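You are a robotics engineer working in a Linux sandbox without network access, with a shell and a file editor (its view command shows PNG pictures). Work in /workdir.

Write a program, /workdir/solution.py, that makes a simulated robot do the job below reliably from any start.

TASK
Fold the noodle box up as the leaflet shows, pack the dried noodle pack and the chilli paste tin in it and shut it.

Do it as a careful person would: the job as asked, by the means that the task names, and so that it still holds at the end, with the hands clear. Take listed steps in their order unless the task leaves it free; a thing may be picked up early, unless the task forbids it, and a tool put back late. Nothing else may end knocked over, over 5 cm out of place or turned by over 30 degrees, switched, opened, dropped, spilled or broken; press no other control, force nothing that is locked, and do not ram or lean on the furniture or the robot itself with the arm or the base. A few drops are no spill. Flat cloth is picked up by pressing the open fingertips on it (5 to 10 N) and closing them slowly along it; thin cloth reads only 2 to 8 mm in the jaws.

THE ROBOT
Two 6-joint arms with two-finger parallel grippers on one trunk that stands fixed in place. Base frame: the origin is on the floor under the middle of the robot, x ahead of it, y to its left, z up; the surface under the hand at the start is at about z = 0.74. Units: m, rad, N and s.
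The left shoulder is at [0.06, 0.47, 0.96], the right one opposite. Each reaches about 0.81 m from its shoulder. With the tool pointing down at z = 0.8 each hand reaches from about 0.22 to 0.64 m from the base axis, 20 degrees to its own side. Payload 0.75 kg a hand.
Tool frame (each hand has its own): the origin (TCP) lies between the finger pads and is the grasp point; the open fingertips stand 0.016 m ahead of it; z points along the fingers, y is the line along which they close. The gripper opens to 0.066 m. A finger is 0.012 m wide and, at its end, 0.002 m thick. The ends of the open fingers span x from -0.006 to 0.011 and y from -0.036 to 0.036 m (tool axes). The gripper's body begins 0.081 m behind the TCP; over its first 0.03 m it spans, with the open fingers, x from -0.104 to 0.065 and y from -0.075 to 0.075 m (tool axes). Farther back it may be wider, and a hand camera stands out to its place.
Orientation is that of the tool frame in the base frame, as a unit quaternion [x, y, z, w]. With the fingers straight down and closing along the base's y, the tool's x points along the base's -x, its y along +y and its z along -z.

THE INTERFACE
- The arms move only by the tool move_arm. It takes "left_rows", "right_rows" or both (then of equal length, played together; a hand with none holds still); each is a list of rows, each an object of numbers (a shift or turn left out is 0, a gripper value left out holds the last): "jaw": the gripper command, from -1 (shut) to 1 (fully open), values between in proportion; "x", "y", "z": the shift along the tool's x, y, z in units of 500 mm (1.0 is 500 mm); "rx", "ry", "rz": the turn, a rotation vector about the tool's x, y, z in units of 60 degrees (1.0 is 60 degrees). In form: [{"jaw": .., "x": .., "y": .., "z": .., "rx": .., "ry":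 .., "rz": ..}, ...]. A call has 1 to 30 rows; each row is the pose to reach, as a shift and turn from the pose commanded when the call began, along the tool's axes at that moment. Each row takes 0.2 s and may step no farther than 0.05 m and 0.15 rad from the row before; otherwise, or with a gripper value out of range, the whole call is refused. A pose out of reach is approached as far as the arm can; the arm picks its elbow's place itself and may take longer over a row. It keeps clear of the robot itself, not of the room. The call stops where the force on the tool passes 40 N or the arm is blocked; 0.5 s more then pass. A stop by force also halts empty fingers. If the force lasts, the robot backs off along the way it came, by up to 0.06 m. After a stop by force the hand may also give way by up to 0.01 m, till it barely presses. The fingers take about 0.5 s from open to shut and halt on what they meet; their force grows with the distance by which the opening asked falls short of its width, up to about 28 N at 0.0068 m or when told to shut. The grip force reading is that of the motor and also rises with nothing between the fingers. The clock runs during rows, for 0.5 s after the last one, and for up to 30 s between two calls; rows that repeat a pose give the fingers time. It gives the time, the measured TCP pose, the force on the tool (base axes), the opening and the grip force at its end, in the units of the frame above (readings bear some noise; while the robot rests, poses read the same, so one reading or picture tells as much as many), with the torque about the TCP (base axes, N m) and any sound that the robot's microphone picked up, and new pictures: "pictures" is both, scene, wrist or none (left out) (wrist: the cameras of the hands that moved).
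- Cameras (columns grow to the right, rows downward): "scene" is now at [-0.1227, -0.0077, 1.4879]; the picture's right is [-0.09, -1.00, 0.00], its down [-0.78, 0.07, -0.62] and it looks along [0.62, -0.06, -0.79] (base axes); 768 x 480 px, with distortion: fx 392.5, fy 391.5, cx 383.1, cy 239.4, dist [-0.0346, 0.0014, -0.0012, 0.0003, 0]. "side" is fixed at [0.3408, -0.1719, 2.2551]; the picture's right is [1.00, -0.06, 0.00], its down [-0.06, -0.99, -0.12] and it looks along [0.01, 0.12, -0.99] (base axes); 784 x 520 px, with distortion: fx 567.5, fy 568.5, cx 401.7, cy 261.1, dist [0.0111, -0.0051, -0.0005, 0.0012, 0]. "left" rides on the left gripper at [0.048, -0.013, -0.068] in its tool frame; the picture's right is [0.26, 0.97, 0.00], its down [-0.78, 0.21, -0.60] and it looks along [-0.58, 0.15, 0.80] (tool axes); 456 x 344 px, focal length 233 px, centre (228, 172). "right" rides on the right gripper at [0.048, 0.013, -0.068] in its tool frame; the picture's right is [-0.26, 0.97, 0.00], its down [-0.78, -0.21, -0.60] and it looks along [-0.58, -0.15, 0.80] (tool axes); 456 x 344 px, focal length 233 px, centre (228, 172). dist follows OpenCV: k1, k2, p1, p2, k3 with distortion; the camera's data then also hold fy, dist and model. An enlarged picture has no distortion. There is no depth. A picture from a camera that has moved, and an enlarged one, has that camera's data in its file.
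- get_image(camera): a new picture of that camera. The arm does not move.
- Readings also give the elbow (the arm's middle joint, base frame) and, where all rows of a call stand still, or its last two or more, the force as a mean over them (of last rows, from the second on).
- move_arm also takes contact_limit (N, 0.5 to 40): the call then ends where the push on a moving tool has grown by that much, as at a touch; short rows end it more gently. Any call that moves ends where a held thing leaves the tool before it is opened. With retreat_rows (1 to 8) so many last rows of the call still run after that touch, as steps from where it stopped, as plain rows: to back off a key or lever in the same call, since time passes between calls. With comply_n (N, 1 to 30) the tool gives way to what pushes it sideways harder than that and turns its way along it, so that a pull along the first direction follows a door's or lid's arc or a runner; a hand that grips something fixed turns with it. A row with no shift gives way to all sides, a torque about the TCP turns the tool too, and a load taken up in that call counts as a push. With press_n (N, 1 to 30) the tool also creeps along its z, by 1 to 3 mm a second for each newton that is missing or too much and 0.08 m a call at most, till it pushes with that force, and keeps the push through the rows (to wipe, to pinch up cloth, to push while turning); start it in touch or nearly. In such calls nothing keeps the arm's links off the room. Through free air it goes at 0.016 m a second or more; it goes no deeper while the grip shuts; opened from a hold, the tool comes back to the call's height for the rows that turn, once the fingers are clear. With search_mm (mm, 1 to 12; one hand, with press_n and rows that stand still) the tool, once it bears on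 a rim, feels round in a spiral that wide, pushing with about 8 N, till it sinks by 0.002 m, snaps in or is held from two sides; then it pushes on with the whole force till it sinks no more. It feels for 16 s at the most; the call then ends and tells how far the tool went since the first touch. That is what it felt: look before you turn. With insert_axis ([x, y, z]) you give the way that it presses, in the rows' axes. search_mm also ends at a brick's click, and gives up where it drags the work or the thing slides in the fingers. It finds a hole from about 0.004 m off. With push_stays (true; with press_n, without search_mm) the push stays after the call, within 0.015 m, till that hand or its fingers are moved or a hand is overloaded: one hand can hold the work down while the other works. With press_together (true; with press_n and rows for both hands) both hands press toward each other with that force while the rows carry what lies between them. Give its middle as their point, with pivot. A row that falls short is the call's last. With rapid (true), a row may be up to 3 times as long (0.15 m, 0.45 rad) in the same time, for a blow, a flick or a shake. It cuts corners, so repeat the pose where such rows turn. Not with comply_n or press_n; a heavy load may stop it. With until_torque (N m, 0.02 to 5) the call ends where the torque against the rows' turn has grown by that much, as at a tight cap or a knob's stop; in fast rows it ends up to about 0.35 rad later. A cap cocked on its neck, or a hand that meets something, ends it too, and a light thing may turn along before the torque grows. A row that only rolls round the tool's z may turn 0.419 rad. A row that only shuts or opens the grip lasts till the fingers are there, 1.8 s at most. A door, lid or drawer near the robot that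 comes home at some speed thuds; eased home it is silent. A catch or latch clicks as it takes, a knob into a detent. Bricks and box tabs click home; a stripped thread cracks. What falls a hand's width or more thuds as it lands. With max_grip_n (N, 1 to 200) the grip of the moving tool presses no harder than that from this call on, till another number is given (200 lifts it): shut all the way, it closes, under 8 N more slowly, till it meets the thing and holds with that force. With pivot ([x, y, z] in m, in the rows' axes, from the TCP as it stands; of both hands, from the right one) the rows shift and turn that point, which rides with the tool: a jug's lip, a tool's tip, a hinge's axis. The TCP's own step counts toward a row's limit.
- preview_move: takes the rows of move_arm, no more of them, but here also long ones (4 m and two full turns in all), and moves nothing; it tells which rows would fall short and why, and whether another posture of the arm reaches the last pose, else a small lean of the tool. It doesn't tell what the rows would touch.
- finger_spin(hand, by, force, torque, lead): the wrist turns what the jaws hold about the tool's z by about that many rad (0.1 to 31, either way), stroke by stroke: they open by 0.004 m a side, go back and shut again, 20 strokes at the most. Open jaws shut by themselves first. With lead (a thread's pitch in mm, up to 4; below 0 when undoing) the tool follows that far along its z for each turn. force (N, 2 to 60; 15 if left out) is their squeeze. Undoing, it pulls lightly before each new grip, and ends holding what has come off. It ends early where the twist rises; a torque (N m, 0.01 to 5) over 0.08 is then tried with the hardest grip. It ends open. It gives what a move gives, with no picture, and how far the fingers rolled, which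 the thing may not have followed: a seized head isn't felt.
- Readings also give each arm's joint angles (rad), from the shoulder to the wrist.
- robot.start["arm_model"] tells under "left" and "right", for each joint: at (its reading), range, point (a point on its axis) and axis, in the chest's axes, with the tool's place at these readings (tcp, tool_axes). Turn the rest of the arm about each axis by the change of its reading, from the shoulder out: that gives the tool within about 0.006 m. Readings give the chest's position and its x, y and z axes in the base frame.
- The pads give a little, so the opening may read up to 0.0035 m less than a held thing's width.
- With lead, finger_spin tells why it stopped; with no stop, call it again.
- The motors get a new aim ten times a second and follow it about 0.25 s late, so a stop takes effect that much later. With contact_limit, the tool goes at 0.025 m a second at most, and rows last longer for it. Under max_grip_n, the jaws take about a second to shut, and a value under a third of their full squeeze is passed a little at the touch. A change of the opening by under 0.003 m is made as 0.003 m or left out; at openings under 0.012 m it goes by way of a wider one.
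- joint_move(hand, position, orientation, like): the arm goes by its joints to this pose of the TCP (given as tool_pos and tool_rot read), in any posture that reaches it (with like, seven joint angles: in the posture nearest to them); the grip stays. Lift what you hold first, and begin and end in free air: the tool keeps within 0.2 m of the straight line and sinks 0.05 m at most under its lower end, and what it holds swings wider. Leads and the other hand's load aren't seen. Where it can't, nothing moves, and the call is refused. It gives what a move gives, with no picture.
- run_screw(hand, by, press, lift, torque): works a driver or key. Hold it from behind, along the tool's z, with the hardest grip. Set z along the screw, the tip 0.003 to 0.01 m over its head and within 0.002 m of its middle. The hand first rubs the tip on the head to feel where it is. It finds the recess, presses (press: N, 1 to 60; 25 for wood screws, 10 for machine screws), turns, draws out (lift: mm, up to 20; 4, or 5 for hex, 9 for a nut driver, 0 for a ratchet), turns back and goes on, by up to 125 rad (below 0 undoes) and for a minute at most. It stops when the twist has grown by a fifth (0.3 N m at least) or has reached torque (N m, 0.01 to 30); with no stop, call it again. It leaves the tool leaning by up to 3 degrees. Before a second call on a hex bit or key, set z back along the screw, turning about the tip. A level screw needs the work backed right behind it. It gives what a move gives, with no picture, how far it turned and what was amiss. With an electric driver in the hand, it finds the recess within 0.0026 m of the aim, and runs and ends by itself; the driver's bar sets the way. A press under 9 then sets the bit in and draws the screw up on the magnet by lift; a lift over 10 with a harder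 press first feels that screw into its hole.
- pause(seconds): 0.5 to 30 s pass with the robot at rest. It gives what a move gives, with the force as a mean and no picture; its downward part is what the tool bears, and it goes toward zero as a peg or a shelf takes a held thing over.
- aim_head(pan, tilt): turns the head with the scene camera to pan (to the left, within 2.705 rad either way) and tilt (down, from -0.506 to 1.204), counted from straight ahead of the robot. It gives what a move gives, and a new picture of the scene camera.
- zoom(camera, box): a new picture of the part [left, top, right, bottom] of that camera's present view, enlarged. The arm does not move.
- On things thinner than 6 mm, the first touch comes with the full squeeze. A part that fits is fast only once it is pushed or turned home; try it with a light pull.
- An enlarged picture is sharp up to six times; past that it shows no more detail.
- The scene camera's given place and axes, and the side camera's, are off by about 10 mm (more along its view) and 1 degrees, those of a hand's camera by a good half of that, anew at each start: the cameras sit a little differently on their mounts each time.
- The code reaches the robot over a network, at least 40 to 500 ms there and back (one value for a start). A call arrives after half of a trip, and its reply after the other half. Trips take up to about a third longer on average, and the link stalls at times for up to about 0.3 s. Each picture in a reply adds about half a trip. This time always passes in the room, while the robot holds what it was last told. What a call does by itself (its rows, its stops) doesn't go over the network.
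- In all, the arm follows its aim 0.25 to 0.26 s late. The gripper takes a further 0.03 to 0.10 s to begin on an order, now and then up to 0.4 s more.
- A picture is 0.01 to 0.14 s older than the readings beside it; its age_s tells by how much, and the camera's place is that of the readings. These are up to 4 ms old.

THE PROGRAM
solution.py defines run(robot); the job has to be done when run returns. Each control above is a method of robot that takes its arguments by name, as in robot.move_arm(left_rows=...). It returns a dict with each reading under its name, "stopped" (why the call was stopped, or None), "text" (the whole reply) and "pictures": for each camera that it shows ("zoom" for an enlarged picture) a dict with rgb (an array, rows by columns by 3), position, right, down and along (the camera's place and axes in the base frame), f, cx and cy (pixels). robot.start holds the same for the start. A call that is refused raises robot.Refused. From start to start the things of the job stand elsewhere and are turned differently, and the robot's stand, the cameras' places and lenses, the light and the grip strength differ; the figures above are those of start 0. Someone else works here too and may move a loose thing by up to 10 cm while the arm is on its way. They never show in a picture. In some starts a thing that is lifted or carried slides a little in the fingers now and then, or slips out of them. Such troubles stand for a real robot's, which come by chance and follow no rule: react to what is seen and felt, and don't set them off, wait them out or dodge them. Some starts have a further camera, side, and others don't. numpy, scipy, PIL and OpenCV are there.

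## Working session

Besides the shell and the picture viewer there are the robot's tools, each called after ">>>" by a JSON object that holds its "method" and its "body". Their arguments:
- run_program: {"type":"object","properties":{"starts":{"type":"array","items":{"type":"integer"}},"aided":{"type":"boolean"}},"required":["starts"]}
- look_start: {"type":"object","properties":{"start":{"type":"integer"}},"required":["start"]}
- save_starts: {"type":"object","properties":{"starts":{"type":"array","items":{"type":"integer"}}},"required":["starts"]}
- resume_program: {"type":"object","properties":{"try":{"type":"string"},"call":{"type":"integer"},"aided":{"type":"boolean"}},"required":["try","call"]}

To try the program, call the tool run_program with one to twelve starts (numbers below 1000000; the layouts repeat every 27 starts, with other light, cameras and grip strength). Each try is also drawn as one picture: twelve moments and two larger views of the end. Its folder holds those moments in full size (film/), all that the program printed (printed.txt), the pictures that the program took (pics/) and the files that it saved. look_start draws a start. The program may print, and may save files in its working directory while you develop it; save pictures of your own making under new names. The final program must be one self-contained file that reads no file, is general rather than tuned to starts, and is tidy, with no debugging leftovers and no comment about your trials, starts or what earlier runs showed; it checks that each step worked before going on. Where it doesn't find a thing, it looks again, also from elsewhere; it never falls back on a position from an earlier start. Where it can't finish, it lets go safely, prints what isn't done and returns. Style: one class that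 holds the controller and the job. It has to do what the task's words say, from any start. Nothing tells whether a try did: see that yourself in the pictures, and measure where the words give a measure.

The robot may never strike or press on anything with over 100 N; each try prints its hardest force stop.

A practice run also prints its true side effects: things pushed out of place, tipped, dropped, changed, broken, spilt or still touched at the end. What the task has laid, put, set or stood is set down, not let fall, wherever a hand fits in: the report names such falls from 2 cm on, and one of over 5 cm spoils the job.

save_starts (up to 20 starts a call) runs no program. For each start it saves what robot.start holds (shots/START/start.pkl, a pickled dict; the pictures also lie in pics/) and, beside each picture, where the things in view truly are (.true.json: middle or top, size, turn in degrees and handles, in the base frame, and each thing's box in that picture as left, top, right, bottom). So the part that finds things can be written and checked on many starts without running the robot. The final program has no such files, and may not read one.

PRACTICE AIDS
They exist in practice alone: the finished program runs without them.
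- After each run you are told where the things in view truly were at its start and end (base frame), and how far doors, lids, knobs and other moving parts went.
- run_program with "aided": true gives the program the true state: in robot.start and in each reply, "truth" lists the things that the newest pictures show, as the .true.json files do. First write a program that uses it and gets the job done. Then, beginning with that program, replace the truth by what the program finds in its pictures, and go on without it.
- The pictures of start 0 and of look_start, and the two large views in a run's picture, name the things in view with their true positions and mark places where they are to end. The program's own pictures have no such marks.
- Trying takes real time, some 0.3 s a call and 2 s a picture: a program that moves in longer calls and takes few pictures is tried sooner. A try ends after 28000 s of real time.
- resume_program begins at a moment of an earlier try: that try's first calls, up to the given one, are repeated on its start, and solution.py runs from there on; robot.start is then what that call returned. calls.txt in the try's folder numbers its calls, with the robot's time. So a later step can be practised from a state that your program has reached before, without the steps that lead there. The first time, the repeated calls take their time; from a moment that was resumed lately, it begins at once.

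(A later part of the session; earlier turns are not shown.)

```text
truly, at the start (base frame, m): noodle box middle [0.421, 0.048, 0.741], turned 146.0 degrees; dried noodle pack middle [0.385, 0.323, 0.749], turned -3.0 degrees; noodle box inside top [0.419, 0.045, 0.742], turned 146.0 degrees; chilli paste tin middle [0.517, -0.334, 0.748], turned 82.0 degrees; noodle box right front ear middle [0.367, 0.187, 0.741], turned to -0.0 degrees (shut 90.0, open 0.0); noodle box right side middle [0.319, 0.115, 0.741], turned to 0.0 degrees (shut 90.0, open 0.0); noodle box front wall middle [0.472, 0.125, 0.741], turned to -0.0 degrees (shut 90.0, open 0.0); noodle box wall top middle [0.491, 0.154, 0.741], turned to -0.0 degrees (shut 90.0, open 0.0); noodle box inner wall middle [0.51, 0.183, 0.741], turned to -0.0 degrees (shut 90.0, open 0.0); noodle box lid middle [0.319, -0.106, 0.741], turned to 0.0 degrees (shut 90.0, open 0.0); noodle box lid tongue middle [0.28, -0.165, 0.741], turned to 0.0 degrees (shut 90.0, open 0.0); noodle box right back ear middle [0.272, 0.057, 0.741], turned to 0.0 degrees (shut 90.0, open 0.0); noodle box back wall middle [0.369, -0.03, 0.741], turned to -0.0 degrees (shut 90.0, open 0.0); noodle box left back ear middle [0.487, -0.086, 0.741], turned to 0.0 degrees (shut 90.0, open 0.0); noodle box left front ear middle [0.57, 0.052, 0.741], turned to -0.0 degrees (shut 90.0, open 0.0); noodle box left side middle [0.523, -0.02, 0.741], turned to 0.0 degrees (shut 90.0, open 0.0)
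truly, at the end (base frame, m): noodle box middle [0.406, 0.02, 0.741], turned 179.0 degrees; dried noodle pack middle [0.406, -0.013, 0.751], turned 178.0 degrees; noodle box inside top [0.406, 0.017, 0.742], turned 179.0 degrees; chilli paste tin middle [0.384, 0.046, 0.75], turned -31.0 degrees; noodle box wall top middle [0.407, 0.078, 0.803], turned to 91.5 degrees (shut 90.0, open 0.0); noodle box lid tongue middle [0.407, 0.077, 0.793], turned to 81.5 degrees (shut 90.0, open 0.0); noodle box right front ear middle [0.343, 0.079, 0.772], turned to 91.8 degrees (shut 90.0, open 0.0); noodle box front wall middle [0.407, 0.081, 0.772], turned to 89.2 degrees (shut 90.0, open 0.0); noodle box inner wall middle [0.407, 0.074, 0.772], turned to 89.7 degrees (shut 90.0, open 0.0); noodle box left front ear middle [0.471, 0.077, 0.772], turned to 89.5 degrees (shut 90.0, open 0.0)
truly, parts that move: noodle box right front ear turns from 90 (shut) to 0 (open) degrees: -0 at the start, -8.8 to 149.3 on the way, 91.8 at the end; noodle box right side turns from 90 (shut) to 0 (open) degrees: 0 at the start, 0 to 145.4 on the way, 89.2 at the end; noodle box front wall turns from 90 (shut) to 0 (open) degrees: -0 at the start, -0.1 to 90.4 on the way, 89.2 at the end; noodle box wall top turns from 90 (shut) to 0 (open) degrees: -0 at the start, -0 to 102.1 on the way, 91.5 at the end; noodle box inner wall turns from 90 (shut) to 0 (open) degrees: -0 at the start, -0.1 to 95.3 on the way, 89.7 at the end; noodle box lid turns from 90 (shut) to 0 (open) degrees: 0 at the start, -0.2 to 89.9 on the way, 89.9 at the end; noodle box lid tongue turns from 90 (shut) to 0 (open) degrees: 0 at the start, 0 to 115.1 on the way, 81.5 at the end; noodle box right back ear turns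 from 90 (shut) to 0 (open) degrees: 0 at the start, -0.4 to 143.8 on the way, 89.8 at the end
While clearing the work place: a move was stopped: stopped in row 9 (right hand): the held thing left the tool; the commanded pose is now the measured one
The box is folded, packed and shut.

start 194: the program ran to its end; ended at 813 s after 353 calls; force stops 0; side effects: none; picture: runs/074_start194/film.png
truly, at the start (base frame, m): noodle box middle [0.371, -0.018, 0.741], turned -40.0 degrees; dried noodle pack middle [0.432, 0.34, 0.749], turned 49.0 degrees; noodle box inside top [0.372, -0.016, 0.742], turned -40.0 degrees; chilli paste tin middle [0.279, -0.37, 0.748], turned -99.0 degrees; noodle box left back ear middle [0.32, 0.122, 0.741], turned to 0.0 degrees (shut 90.0, open 0.0); noodle box right front ear middle [0.408, -0.163, 0.741], turned to -0.0 degrees (shut 90.0, open 0.0); noodle box lid middle [0.489, 0.122, 0.741], turned to 0.0 degrees (shut 90.0, open 0.0); noodle box wall top middle [0.288, -0.116, 0.741], turned to -0.0 degrees (shut 90.0, open 0.0); noodle box inner wall middle [0.266, -0.142, 0.741], turned to -0.0 degrees (shut 90.0, open 0.0); noodle box front wall middle [0.311, -0.089, 0.741], turned to -0.0 degrees (shut 90.0, open 0.0); noodle box back wall middle [0.431, 0.053, 0.741], turned to -0.0 degrees (shut 90.0, open 0.0); noodle box right side middle [0.464, -0.097, 0.741], turned to 0.0 degrees (shut 90.0, open 0.0); noodle box left side middle [0.277, 0.06, 0.741], turned to 0.0 degrees (shut 90.0, open 0.0); noodle box lid tongue middle [0.535, 0.176, 0.741], turned to 0.0 degrees (shut 90.0, open 0.0); noodle box right back ear middle [0.517, -0.045, 0.741], turned to 0.0 degrees (shut 90.0,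 open 0.0); noodle box left front ear middle [0.222, -0.006, 0.741], turned to -0.0 degrees (shut 90.0, open 0.0)
truly, at the end (base frame, m): noodle box middle [0.406, -0.025, 0.741], turned 1.0 degrees; dried noodle pack middle [0.407, 0.005, 0.751], turned -179.0 degrees; noodle box inside top [0.406, -0.022, 0.742], turned 1.0 degrees; chilli paste tin middle [0.382, -0.052, 0.75], turned -38.0 degrees; noodle box wall top middle [0.408, -0.083, 0.803], turned to 92.3 degrees (shut 90.0, open 0.0); noodle box lid tongue middle [0.408, -0.083, 0.793], turned to 81.5 degrees (shut 90.0, open 0.0); noodle box left front ear middle [0.344, -0.085, 0.772], turned to 89.7 degrees (shut 90.0, open 0.0); noodle box front wall middle [0.408, -0.087, 0.772], turned to 89.2 degrees (shut 90.0, open 0.0); noodle box inner wall middle [0.408, -0.079, 0.772], turned to 88.9 degrees (shut 90.0, open 0.0); noodle box right front ear middle [0.472, -0.083, 0.772], turned to 89.5 degrees (shut 90.0, open 0.0)
truly, parts that move: noodle box left back ear turns from 90 (shut) to 0 (open) degrees: 0 at the start, -0.8 to 142.4 on the way, 89.8 at the end; noodle box right front ear turns from 90 (shut) to 0 (open) degrees: -0 at the start, -17.1 to 150.2 on the way, 89.5 at the end; noodle box lid turns from 90 (shut) to 0 (open) degrees: 0 at the start, -0.1 to 90 on the way, 90 at the end; noodle box wall top turns from 90 (shut) to 0 (open) degrees: -0 at the start, -0 to 102.1 on the way, 92.3 at the end; noodle box inner wall turns from 90 (shut) to 0 (open) degrees: -0 at the start, -0.1 to 97.5 on the way, 88.9 at the end; noodle box front wall turns from 90 (shut) to 0 (open) degrees: -0 at the start, -0.1 to 90.4 on the way, 89.2 at the end; noodle box back wall turns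 from 90 (shut) to 0 (open) degrees: -0 at the start, -0.7 to 90.5 on the way, 90.3 at the end; noodle box right side turns from 90 (shut) to 0 (open) degrees: 0 at the start, 0 to 148.9 on the way, 89.4 at the end
The box is folded, packed and shut.

start 195: the program ran to its end; ended at 824 s after 347 calls; force stops 0; side effects: none; picture: runs/074_start195/film.png
truly, at the start (base frame, m): noodle box middle [0.42, -0.045, 0.741], turned 170.0 degrees; dried noodle pack middle [0.367, 0.402, 0.749], turned 80.0 degrees; noodle box inside top [0.419, -0.047, 0.742], turned 170.0 degrees; chilli paste tin middle [0.459, -0.44, 0.748], turned -48.0 degrees; noodle box right front ear middle [0.314, 0.061, 0.741], turned to -0.0 degrees (shut 90.0, open 0.0); noodle box wall top middle [0.441, 0.081, 0.741], turned to -0.0 degrees (shut 90.0, open 0.0); noodle box inner wall middle [0.447, 0.115, 0.741], turned to -0.0 degrees (shut 90.0, open 0.0); noodle box front wall middle [0.435, 0.046, 0.741], turned to -0.0 degrees (shut 90.0, open 0.0); noodle box right side middle [0.299, -0.024, 0.741], turned to 0.0 degrees (shut 90.0, open 0.0); noodle box right back ear middle [0.28, -0.097, 0.741], turned to 0.0 degrees (shut 90.0, open 0.0); noodle box back wall middle [0.404, -0.137, 0.741], turned to -0.0 degrees (shut 90.0, open 0.0); noodle box lid middle [0.389, -0.226, 0.741], turned to 0.0 degrees (shut 90.0, open 0.0); noodle box left front ear middle [0.554, 0.02, 0.741], turned to -0.0 degrees (shut 90.0, open 0.0); noodle box lid tongue middle [0.377, -0.296, 0.741], turned to 0.0 degrees (shut 90.0, open 0.0); noodle box left side middle [0.54, -0.065, 0.741], turned to 0.0 degrees (shut 90.0, open 0.0); noodle box left back ear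 middle [0.535, -0.14, 0.741], turned to 0.0 degrees (shut 90.0, open 0.0)
truly, at the end (base frame, m): noodle box middle [0.408, 0.021, 0.741], turned 178.0 degrees; dried noodle pack middle [0.408, -0.013, 0.751], turned -2.0 degrees; chilli paste tin middle [0.38, 0.047, 0.75], turned -139.0 degrees; noodle box wall top middle [0.41, 0.078, 0.803], turned to 91.0 degrees (shut 90.0, open 0.0); noodle box lid tongue middle [0.41, 0.078, 0.793], turned to 81.6 degrees (shut 90.0, open 0.0); noodle box right front ear middle [0.346, 0.081, 0.772], turned to 90.0 degrees (shut 90.0, open 0.0); noodle box front wall middle [0.41, 0.082, 0.772], turned to 89.2 degrees (shut 90.0, open 0.0); noodle box inner wall middle [0.409, 0.075, 0.772], turned to 90.2 degrees (shut 90.0, open 0.0); noodle box left front ear middle [0.474, 0.077, 0.772], turned to 90.0 degrees (shut 90.0, open 0.0)
truly, parts that move: noodle box right front ear turns from 90 (shut) to 0 (open) degrees: -0 at the start, -9.2 to 149.1 on the way, 90 at the end; noodle box wall top turns from 90 (shut) to 0 (open) degrees: -0 at the start, -0 to 102.1 on the way, 91 at the end; noodle box inner wall turns from 90 (shut) to 0 (open) degrees: -0 at the start, -0.1 to 104.2 on the way, 90.2 at the end; noodle box front wall turns from 90 (shut) to 0 (open) degrees: -0 at the start, -0.1 to 90.5 on the way, 89.2 at the end; noodle box right side turns from 90 (shut) to 0 (open) degrees: 0 at the start, 0 to 145.6 on the way, 89.1 at the end; noodle box right back ear turns from 90 (shut) to 0 (open) degrees: 0 at the start, -1.9 to 142.4 on the way, 89.9 at the end; noodle box back wall turns from 90 (shut) to 0 (open) degrees: -0 at the start, -0.9 to 90.5 on the way, 90.3 at the end; noodle box lid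 turns from 90 (shut) to 0 (open) degrees: 0 at the start, -0.1 to 89.9 on the way, 89.9 at the end
The box is folded, packed and shut.

start 196: the program ran to its end; ended at 878 s after 360 calls; force stops 0; side effects: none; picture: runs/074_start196/film.png
truly, at the start (base frame, m): noodle box middle [0.375, -0.042, 0.741], turned -171.0 degrees; dried noodle pack middle [0.363, 0.346, 0.749], turned 82.0 degrees; noodle box inside top [0.375, -0.045, 0.742], turned -171.0 degrees; chilli paste tin middle [0.397, -0.331, 0.75], turned -90.0 degrees; noodle box lid tongue middle [0.415, -0.294, 0.741], turned to -0.0 degrees (shut 90.0, open 0.0); noodle box lid middle [0.404, -0.224, 0.741], turned to 0.0 degrees (shut 90.0, open 0.0); noodle box back wall middle [0.39, -0.134, 0.741], turned to 0.0 degrees (shut 90.0, open 0.0); noodle box left back ear middle [0.514, -0.096, 0.741], turned to 0.0 degrees (shut 90.0, open 0.0); noodle box inner wall middle [0.35, 0.118, 0.741], turned to -0.0 degrees (shut 90.0, open 0.0); noodle box right front ear middle [0.241, 0.024, 0.741], turned to -0.0 degrees (shut 90.0, open 0.0); noodle box wall top middle [0.355, 0.084, 0.741], turned to -0.0 degrees (shut 90.0, open 0.0); noodle box right back ear middle [0.259, -0.136, 0.741], turned to 0.0 degrees (shut 90.0, open 0.0); noodle box front wall middle [0.36, 0.049, 0.741], turned to 0.0 degrees (shut 90.0, open 0.0); leaflet middle [0.73, -0.122, 0.873], turned -94.0 degrees; noodle box left side middle [0.496, -0.023, 0.741], turned to -0.0 degrees (shut 90.0, open 0.0); noodle box right side middle [0.254, -0.061, 0.741], turned to 0.0 degrees (shut 90.0, open 0.0)
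truly, at the end (base frame, m): noodle box middle [0.411, 0.02, 0.741], turned 179.0 degrees; dried noodle pack middle [0.41, -0.013, 0.751], turned 0.0 degrees; noodle box inside top [0.411, 0.018, 0.742], turned 179.0 degrees; chilli paste tin middle [0.386, 0.046, 0.75], turned 150.0 degrees; noodle box wall top middle [0.411, 0.078, 0.803], turned to 91.6 degrees (shut 90.0, open 0.0); noodle box lid tongue middle [0.411, 0.078, 0.793], turned to 81.5 degrees (shut 90.0, open 0.0); noodle box right front ear middle [0.347, 0.08, 0.772], turned to 90.7 degrees (shut 90.0, open 0.0); noodle box front wall middle [0.412, 0.082, 0.772], turned to 89.2 degrees (shut 90.0, open 0.0); noodle box inner wall middle [0.411, 0.075, 0.772], turned to 89.6 degrees (shut 90.0, open 0.0); noodle box left front ear middle [0.475, 0.079, 0.772], turned to 89.5 degrees (shut 90.0, open 0.0)
truly, parts that move: noodle box lid tongue turns from 90 (shut) to 0 (open) degrees: -0 at the start, -0.1 to 115 on the way, 81.5 at the end; noodle box lid turns from 90 (shut) to 0 (open) degrees: 0 at the start, -0.1 to 89.9 on the way, 89.9 at the end; noodle box back wall turns from 90 (shut) to 0 (open) degrees: 0 at the start, -0.6 to 90.5 on the way, 90.3 at the end; noodle box left back ear turns from 90 (shut) to 0 (open) degrees: 0 at the start, -0.3 to 149.5 on the way, 89.8 at the end; noodle box inner wall turns from 90 (shut) to 0 (open) degrees: -0 at the start, -0 to 96 on the way, 89.6 at the end; noodle box right front ear turns from 90 (shut) to 0 (open) degrees: -0 at the start, -7.4 to 149.3 on the way, 90.7 at the end; noodle box wall top turns from 90 (shut) to 0 (open) degrees: -0 at the start, -0 to 102.2 on the way, 91.6 at the end; noodle box right back ear turns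 from 90 (shut) to 0 (open) degrees: 0 at the start, -0.2 to 143.4 on the way, 89.8 at the end
The box is folded, packed and shut.

start 197: the program ran to its end; ended at 835 s after 359 calls; force stops 0; side effects: none; picture: runs/074_start197/film.png
truly, at the start (base frame, m): noodle box middle [0.436, 0.047, 0.741], turned 173.0 degrees; dried noodle pack middle [0.568, 0.292, 0.749], turned -54.0 degrees; noodle box inside top [0.435, 0.044, 0.742], turned 173.0 degrees; chilli paste tin middle [0.317, -0.319, 0.748], turned -157.0 degrees; noodle box inner wall middle [0.455, 0.207, 0.741], turned to -0.0 degrees (shut 90.0, open 0.0); noodle box wall top middle [0.451, 0.173, 0.741], turned to -0.0 degrees (shut 90.0, open 0.0); noodle box right front ear middle [0.325, 0.147, 0.741], turned to -0.0 degrees (shut 90.0, open 0.0); noodle box front wall middle [0.447, 0.138, 0.741], turned to -0.0 degrees (shut 90.0, open 0.0); noodle box right side middle [0.314, 0.061, 0.741], turned to 0.0 degrees (shut 90.0, open 0.0); noodle box lid middle [0.414, -0.136, 0.741], turned to 0.0 degrees (shut 90.0, open 0.0); noodle box right back ear middle [0.299, -0.012, 0.741], turned to 0.0 degrees (shut 90.0, open 0.0); noodle box back wall middle [0.425, -0.046, 0.741], turned to -0.0 degrees (shut 90.0, open 0.0); noodle box lid tongue middle [0.406, -0.206, 0.741], turned to 0.0 degrees (shut 90.0, open 0.0); noodle box left front ear middle [0.567, 0.118, 0.741], turned to -0.0 degrees (shut 90.0, open 0.0); noodle box left side middle [0.557, 0.032, 0.741], turned to 0.0 degrees (shut 90.0, open 0.0); noodle box left back ear middle [0.555, -0.043, 0.741], turned to 0.0 degrees (shut 90.0, open 0.0)
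truly, at the end (base frame, m): noodle box middle [0.403, 0.021, 0.741], turned 179.0 degrees; dried noodle pack middle [0.404, -0.011, 0.751], turned -1.0 degrees; noodle box inside top [0.403, 0.019, 0.742], turned 179.0 degrees; chilli paste tin middle [0.382, 0.048, 0.75], turned 82.0 degrees; noodle box wall top middle [0.404, 0.079, 0.803], turned to 90.1 degrees (shut 90.0, open 0.0); noodle box lid tongue middle [0.404, 0.079, 0.793], turned to 81.7 degrees (shut 90.0, open 0.0); noodle box right front ear middle [0.34, 0.081, 0.772], turned to 90.2 degrees (shut 90.0, open 0.0); noodle box front wall middle [0.404, 0.083, 0.772], turned to 89.2 degrees (shut 90.0, open 0.0); noodle box inner wall middle [0.404, 0.076, 0.772], turned to 91.1 degrees (shut 90.0, open 0.0); noodle box left front ear middle [0.468, 0.079, 0.772], turned to 90.0 degrees (shut 90.0, open 0.0)
truly, parts that move: noodle box inner wall turns from 90 (shut) to 0 (open) degrees: -0 at the start, -0.1 to 94.6 on the way, 91.1 at the end; noodle box wall top turns from 90 (shut) to 0 (open) degrees: -0 at the start, -0 to 101.9 on the way, 90.1 at the end; noodle box right front ear turns from 90 (shut) to 0 (open) degrees: -0 at the start, -10.4 to 149.3 on the way, 90.2 at the end; noodle box front wall turns from 90 (shut) to 0 (open) degrees: -0 at the start, -0.3 to 90.5 on the way, 89.2 at the end; noodle box right side turns from 90 (shut) to 0 (open) degrees: 0 at the start, 0 to 146.1 on the way, 89 at the end; noodle box lid turns from 90 (shut) to 0 (open) degrees: 0 at the start, -0.1 to 89.8 on the way, 89.8 at the end; noodle box right back ear turns from 90 (shut) to 0 (open) degrees: 0 at the start, 0 to 143.8 on the way, 89.9 at the end; noodle box back wall turns from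 90 (shut) to 0 (open) degrees: -0 at the start, -0.6 to 90.5 on the way, 90.3 at the end
The box is folded, packed and shut.

start 198: the program ran to its end; ended at 878 s after 367 calls; force stops 0; side effects: none; picture: runs/074_start198/film.png
truly, at the start (base frame, m): noodle box middle [0.455, 0.039, 0.741], turned 180.0 degrees; dried noodle pack middle [0.473, 0.302, 0.749], turned -168.0 degrees; noodle box inside top [0.455, 0.036, 0.742], turned 180.0 degrees; chilli paste tin middle [0.54, -0.267, 0.748], turned -127.0 degrees; noodle box right front ear middle [0.333, 0.126, 0.741], turned to -0.0 degrees (shut 90.0, open 0.0); noodle box right side middle [0.332, 0.039, 0.741], turned to 0.0 degrees (shut 90.0, open 0.0); noodle box right back ear middle [0.325, -0.035, 0.741], turned to 0.0 degrees (shut 90.0, open 0.0); noodle box front wall middle [0.455, 0.131, 0.741], turned to -0.0 degrees (shut 90.0, open 0.0); noodle box wall top middle [0.455, 0.166, 0.741], turned to -0.0 degrees (shut 90.0, open 0.0); noodle box inner wall middle [0.456, 0.201, 0.741], turned to -0.0 degrees (shut 90.0, open 0.0); noodle box back wall middle [0.454, -0.055, 0.741], turned to -0.0 degrees (shut 90.0, open 0.0); noodle box left front ear middle [0.577, 0.124, 0.741], turned to -0.0 degrees (shut 90.0, open 0.0)
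truly, at the end (base frame, m): noodle box middle [0.407, 0.017, 0.741], turned 179.0 degrees; dried noodle pack middle [0.407, -0.014, 0.751], turned -2.0 degrees; noodle box inside top [0.407, 0.014, 0.742], turned 179.0 degrees; chilli paste tin middle [0.384, 0.043, 0.75], turned 113.0 degrees; noodle box wall top middle [0.408, 0.075, 0.803], turned to 90.6 degrees (shut 90.0, open 0.0); noodle box lid tongue middle [0.408, 0.075, 0.793], turned to 81.6 degrees (shut 90.0, open 0.0); noodle box right front ear middle [0.344, 0.077, 0.772], turned to 90.7 degrees (shut 90.0, open 0.0); noodle box front wall middle [0.409, 0.078, 0.772], turned to 89.2 degrees (shut 90.0, open 0.0); noodle box inner wall middle [0.408, 0.071, 0.772], turned to 90.6 degrees (shut 90.0, open 0.0); noodle box left front ear middle [0.472, 0.074, 0.772], turned to 90.6 degrees (shut 90.0, open 0.0)
truly, parts that move: noodle box right front ear turns from 90 (shut) to 0 (open) degrees: -0 at the start, -10.2 to 149.8 on the way, 90.7 at the end; noodle box right side turns from 90 (shut) to 0 (open) degrees: 0 at the start, 0 to 146 on the way, 89.1 at the end; noodle box right back ear turns from 90 (shut) to 0 (open) degrees: 0 at the start, -3.3 to 143.2 on the way, 89.8 at the end; noodle box front wall turns from 90 (shut) to 0 (open) degrees: -0 at the start, -0.1 to 90.5 on the way, 89.2 at the end; noodle box wall top turns from 90 (shut) to 0 (open) degrees: -0 at the start, -0 to 102 on the way, 90.6 at the end; noodle box inner wall turns from 90 (shut) to 0 (open) degrees: -0 at the start, -0.1 to 100.4 on the way, 90.6 at the end; noodle box back wall turns from 90 (shut) to 0 (open) degrees: -0 at the start, -0.6 to 90.5 on the way, 90.3 at the end; noodle box left front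 ear turns from 90 (shut) to 0 (open) degrees: -0 at the start, -10.8 to 148.9 on the way, 90.6 at the end
The box is folded, packed and shut.
```

```bash
cd /workdir && ls runs | tail -20 && ls runs/074_start192 runs/074_start192/pics | head -120 && cat runs/074_start192/printed.txt
```

```text
072_start171
072_start179
073_start11
073_start2
073_start3
073_start6
073_start7
073_start9
074_start187
074_start188
074_start189
074_start190
074_start191
074_start192
074_start193
074_start194
074_start195
074_start196
074_start197
074_start198
runs/074_start192:
calls.txt
film
film.png
pics
printed.txt
solution.py

runs/074_start192/pics:
000_left.json
000_left.png
000_right.json
000_right.png
000_scene.json
000_scene.png
000_side.json
000_side.png
003_scene.json
003_scene.png
004_zoom.json
004_zoom.png
005_left.json
005_left.png
009_left.json
009_left.png
012_left.json
012_left.png
016_left.json
016_left.png
019_left.json
019_left.png
023_left.json
023_left.png
026_left.json
026_left.png
030_left.json
030_left.png
033_left.json
033_left.png
037_left.json
037_left.png
040_left.json
040_left.png
044_left.json
044_left.png
047_left.json
047_left.png
050_right.json
050_right.png
053_right.json
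053_right.png
057_right.json
057_right.png
060_right.json
060_right.png
064_right.json
064_right.png
067_right.json
067_right.png
071_right.json
071_right.png
074_right.json
074_right.png
078_right.json
078_right.png
081_right.json
081_right.png
085_right.json
085_right.png
089_right.json
089_right.png
092_right.json
092_right.png
095_zoom.json
095_zoom.png
096_scene.json
096_scene.png
097_zoom.json
097_zoom.png
098_scene.json
098_scene.png
099_scene.json
099_scene.png
101_right.json
101_right.png
105_right.json
105_right.png
110_right.json
110_right.png
115_scene.json
115_scene.png
116_zoom.json
116_zoom.png
118_zoom.json
118_zoom.png
120_zoom.json
120_zoom.png
125_zoom.json
125_zoom.png
128_zoom.json
128_zoom.png
130_zoom.json
130_zoom.png
136_zoom.json
136_zoom.png
138_zoom.json
138_zoom.png
141_zoom.json
141_zoom.png
158_zoom.json
158_zoom.png
161_zoom.json
161_zoom.png
164_zoom.json
164_zoom.png
174_zoom.json
174_zoom.png
179_zoom.json
179_zoom.png
182_zoom.json
While packing the noodles: the dried noodle pack is not where it was seen
While packing the noodles: the dried noodle pack is not where it was seen
While packing the noodles: the dried noodle pack is not where it was seen
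While packing the noodles: the dried noodle pack is not where it was seen
Not done: packing the noodles, packing the tin, shutting the lid
```

```bash
cd /workdir && wc -l src/*.py solution.py && cat src/b_view.py
```

```text
   254 src/a_model.py
   186 src/b_view.py
   362 src/c_move.py
    79 src/d_track.py
   720 src/e_job.py
   105 src/z_dev.py
  1601 solution.py
  3307 total


# ---------------------------------------------------------------- pictures
EDGE_BIAS = 0.33                              # pixels by which the card's colour ends short of its edge
GLARE = 0.025                                 # width of the pale band that a lamp makes across a glossy label


def warmth_of(colours):
    """How much redder than blue the colours are: high on card, low on the table."""
    return (colours[..., 0] - colours[..., 2]) / (colours.sum(-1) + 20)


def layers_of(rgb):
    """A picture smoothed, its warmth, its log brightness and where the robot's own dark parts hide things."""
    image = cv2.GaussianBlur(rgb.astype(np.float32), (0, 0), 0.8)
    value, warmth = image.max(-1), warmth_of(image)
    dark = ((value < 0.5 * np.percentile(value, 85)) & (warmth < 0.14)).astype(np.uint8)
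    return dict(image=image, warmth=warmth, light=np.log(image.sum(-1) + 20),
                hidden=cv2.dilate(cv2.morphologyEx(dark, cv2.MORPH_OPEN, np.ones((3, 3))), np.ones((7, 7))))


def make_view(picture):
    """A picture with its lens and its camera's place."""
    u, _, v = np.linalg.svd(np.array([picture['right'], picture['down'], picture['along']], float).T)
    return SimpleNamespace(**layers_of(picture['rgb']), hand=None,
                           origin=np.array(picture['position'], float), axes=u @ v, dist=picture.get('dist'),
                           focal=np.array([picture['f'], picture.get('fy', picture['f'])]),
                           centre=np.array([picture['cx'], picture['cy']]) - 0.5)


def project(view, points, place=None):
    """The pixels of points, seen from the view's own place or from another (origin, axes)."""
    origin, axes = place or (view.origin, view.axes)
    d = (points - origin) @ axes
    xy = d[..., :2] / np.maximum(d[..., 2:], 1e-3)
    if view.dist is not None:
        k1, k2, p1, p2, k3 = view.dist
        x, y = xy[..., 0], xy[..., 1]
        r2 = np.minimum(x * x + y * y, 3.0)
        gain = 1 + r2 * (k1 + r2 * (k2 + r2 * k3))
        xy = np.stack([x * gain + 2 * p1 * x * y + p2 * (r2 + 2 * x * x),
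                       y * gain + p1 * (r2 + 2 * y * y) + 2 * p2 * x * y], -1)
    return xy * view.focal + view.centre


def sample(image, pixels, outside=0.0, order=1):
    return map_coordinates(image, [pixels[..., 1], pixels[..., 0]], order=order, cval=outside)


def plan_of(view, z, step, area=(0.1, 0.85, -0.75, 0.75)):
    """The picture laid onto a level plane: the colour and the place of each cell."""
    x, y = np.meshgrid(np.arange(area[0], area[1], step), np.arange(area[2], area[3], step), indexing='ij')
    places = np.stack([x, y, np.full_like(x, z)], -1)
    pixels = project(view, places).astype(np.float32)
    return cv2.remap(view.image, pixels[..., 0], pixels[..., 1], cv2.INTER_LINEAR), places


def table_colour(view):
    """The colour of the bare table: the median of the less warm half of what is lit in the middle of it."""
    colours = plan_of(view, TABLE_Z, 0.01, (0.3, 0.6, -0.55, 0.55))[0].reshape(-1, 3)
    value = colours.max(1)
    colours = colours[value >= 0.6 * np.percentile(value[value > 0], 80)]
    return np.median(colours[warmth_of(colours) <= np.median(warmth_of(colours))], axis=0)


def search_card(view, shapes):
    """Matches shapes (for each turn, polygons on the table) to the card-coloured area; returns the best place and match."""
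    step = 0.005
    colours, places = plan_of(view, TABLE_Z, step)
    value, table = colours.max(-1), table_colour(view)
    evidence = np.clip((warmth_of(colours) - warmth_of(table) - 0.07) / 0.04, -1, 1) * (value > 0.5 * table.max())
    best = (None, -1.0)
    for yaw, polygons in shapes.items():
        shape = np.zeros((131, 131), np.uint8)
        for corners in polygons:
            cv2.fillPoly(shape, [np.round((corners[:, ::-1] / step + 65) * 16).astype(np.int32)], 1, shift=4)
        kernel = 2.0 * shape - cv2.dilate(shape, np.ones((11, 11)))
        match = cv2.filter2D(evidence.astype(np.float32), -1, kernel / np.abs(kernel).sum(),
                             borderType=cv2.BORDER_CONSTANT)
        cell = np.unravel_index(match.argmax(), match.shape)
        if match[cell] > best[1]:
            best = (np.array([*places[cell][:2], yaw]), match[cell])
    return best


def turn_onto_flat(view, place, white):
    """The camera's place, turned so that the flat blank covers the card colour in its picture best."""
    evidence = np.clip((view.warmth - warmth_of(white) - 0.07) / 0.04, -1, 1) * (1 - view.hidden)
    points, normals = edge_samples([OUTLINE], 12)
    offsets = np.array([-12, -4, 4, 12]) * MM
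    points = points + offsets[:, None, None] * normals
    turn = np.zeros(3)
    for step in (2.5 * DEG, 0.8 * DEG):
        turns = turn + step * np.mgrid[-3:4, -3:4, -3:4].reshape(3, -1).T
        scores = [-np.sign(offsets) @ sample(evidence, project(view, points, (place[0], from_vector(t) @ place[1]))).sum(1)
                  for t in turns]
        turn = turns[np.argmax(scores)]
    return place[0], from_vector(turn) @ place[1]


def find_rims(view, pixels, normal, radius):
    """Where the card's colour ends within radius of each pixel, along its outward normal, and whether it does."""
    shifts = np.arange(-radius, radius + 0.1, 0.25)
    line = pixels[:, None] + shifts[:, None] * normal[:, None]
    fall = sample(view.warmth, line - 0.7 * normal[:, None]) - sample(view.warmth, line + 0.7 * normal[:, None])
    fall[sample(view.hidden, line, 1, 0) > 0] = 0
    return pixels + (shifts[fall.argmax(1)] + EDGE_BIAS)[:, None] * normal, fall.max(1) > 0.015


def sight_flat(view, place, reach):
    """Measures a camera's place over the flat blank (in its frame) from edges that lie within reach pixels.

    Returns the place and a matrix that weighs deviations from it, or None."""
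    facing = ((place[0] - FLAT_POINTS) * FLAT_NORMALS).sum(1) > 0
    points, along = FLAT_POINTS + np.outer(~facing, UP) * CARD, np.cross(UP, FLAT_NORMALS)
    error = np.zeros(6)
    for radius in np.maximum(reach * np.array([1, 0.7, 0.45, 0.25, 0.0]), 3):
        pixels = project(view, points, shifted(*place, error))
        tangent = project(view, points + along * MM, shifted(*place, error)) - pixels
        normal = unit(np.stack([-tangent[:, 1], tangent[:, 0]], 1) + 1e-9)
        found, good = find_rims(view, pixels, normal, radius)
        if good.sum() < 60:
            return None

        def misses(e):
            return ((project(view, points[good], shifted(*place, e)) - found[good]) * normal[good]).sum(1)

        fit = least_squares(lambda e: np.r_[misses(e), e[:3] / 0.005, e[3:] / 0.05], error, loss='cauchy',
                            f_scale=max(radius / 5, 0.7), max_nfev=15)
        error = fit.x
    if np.mean(np.abs(misses(error)) < 1.5) < 0.75:
        return None
    doubt = 0.3 * np.linalg.inv(fit.jac.T @ fit.jac) + np.diag(np.repeat([0.0004, 0.0012], 3) ** 2)
    return shifted(*place, error), np.linalg.inv(np.linalg.cholesky(doubt))


def card_edges(view, poses):
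    """The edges that panels at these poses show in a view. Rims are those with no card behind them."""
    points = edge_points(poses)
    pixels = project(view, points)
    along, out, thick = (project(view, edge_points(poses, way * MM)) - pixels
                         for way in (np.cross(UP, EDGE_NORMALS), EDGE_NORMALS, UP))
    normal = unit(np.stack([-along[:, 1], along[:, 0]], 1) + 1e-9)
    normal *= np.sign((normal * out).sum(1, keepdims=True))
    scale = view.focal[0] * MM / np.linalg.norm(points.mean(0) - view.origin)
    seen, rim = sample(view.hidden, pixels, 1, 0) == 0, np.ones(len(points), bool)
    for name, (turn, origin) in poses.items():
        corners = project(view, corners_of(name, turn, origin))
        depth = CARD / 2 - (points - origin) @ turn[:, 2]
        seen &= ~(inside(corners, pixels) & (depth * np.sign((view.origin - origin) @ turn[:, 2]) > CARD / 4))
        rim &= ~(inside(corners, pixels + 0.7 * scale * normal) | inside(corners, pixels + 4 * scale * normal))
    spread = np.abs((normal * thick).sum(1, keepdims=True)) * normal * rim[:, None]
    return SimpleNamespace(pixels=pixels + spread, normal=normal, scale=scale, rim=seen & rim,
                           ridge=seen & ~rim & EDGE_IS_CUT, length=np.linalg.norm(along, axis=1) / scale)


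def edge_evidence(view, edges):
    """How well each edge shows: rims as an end of the card's colour, cut edges over card as a bright line."""
    def across(layer, distance):
        return sample(layer, edges.pixels + distance * edges.normal)

    fall = across(view.warmth, -1.3) - across(view.warmth, 0.7)
    ridge = across(view.light, 0) - (across(view.light, -2.5 * edges.scale) + across(view.light, 2.5 * edges.scale)) / 2
    return edges.length * (edges.rim * (np.tanh(np.maximum(fall, 0) / 0.06) - 0.5) +
                           edges.ridge * (np.tanh(np.maximum(ridge, 0) / 0.1) - 0.3))


def spot_item(view, item, z, area, white):
    """Finds the item's coloured patch on a level plane; returns its (x, y, turn), or None."""
    step = max(MM, (area[1] - area[0]) / 300)
    colours, places = plan_of(view, z, step, area)
    colours = colours * white.mean() / white
    tint = colours @ item.tint / (colours.sum(-1) + 20) * (colours[..., :2].max(-1) > 0.9 * colours[..., 2])
    glare = cv2.getStructuringElement(cv2.MORPH_ELLIPSE, (2 * int(GLARE / 2 / step) + 1,) * 2)
    near = cv2.dilate(cv2.morphologyEx(np.uint8(tint > 1), cv2.MORPH_OPEN, np.ones((3, 3))), glare, iterations=2)
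    mask = cv2.morphologyEx(near * (tint > 0.4), cv2.MORPH_CLOSE, glare)
    found = []
    for contour in cv2.findContours(mask, cv2.RETR_EXTERNAL, cv2.CHAIN_APPROX_NONE)[0]:
        points = places[contour[:, 0, 1], contour[:, 0, 0], :2] / MM
        middle, sides, turn = cv2.minAreaRect(points.astype(np.float32))
        turn, sides = turn + 90 * (sides[1] > sides[0]), np.sort(sides)[::-1] + step / MM
        ratio = sides / item.patch[:2]
        filled = cv2.contourArea(cv2.convexHull(contour)) * (step / MM) ** 2 / sides.prod()
        if ratio.min() > 0.35 and ratio.max() < 1.6 and filled > 0.45:
            found.append((np.abs(np.log(ratio)).sum(), middle[0] * MM, middle[1] * MM, turn * DEG * (item is PACK)))
    return np.array(min(found)[1:]) if found else None
```

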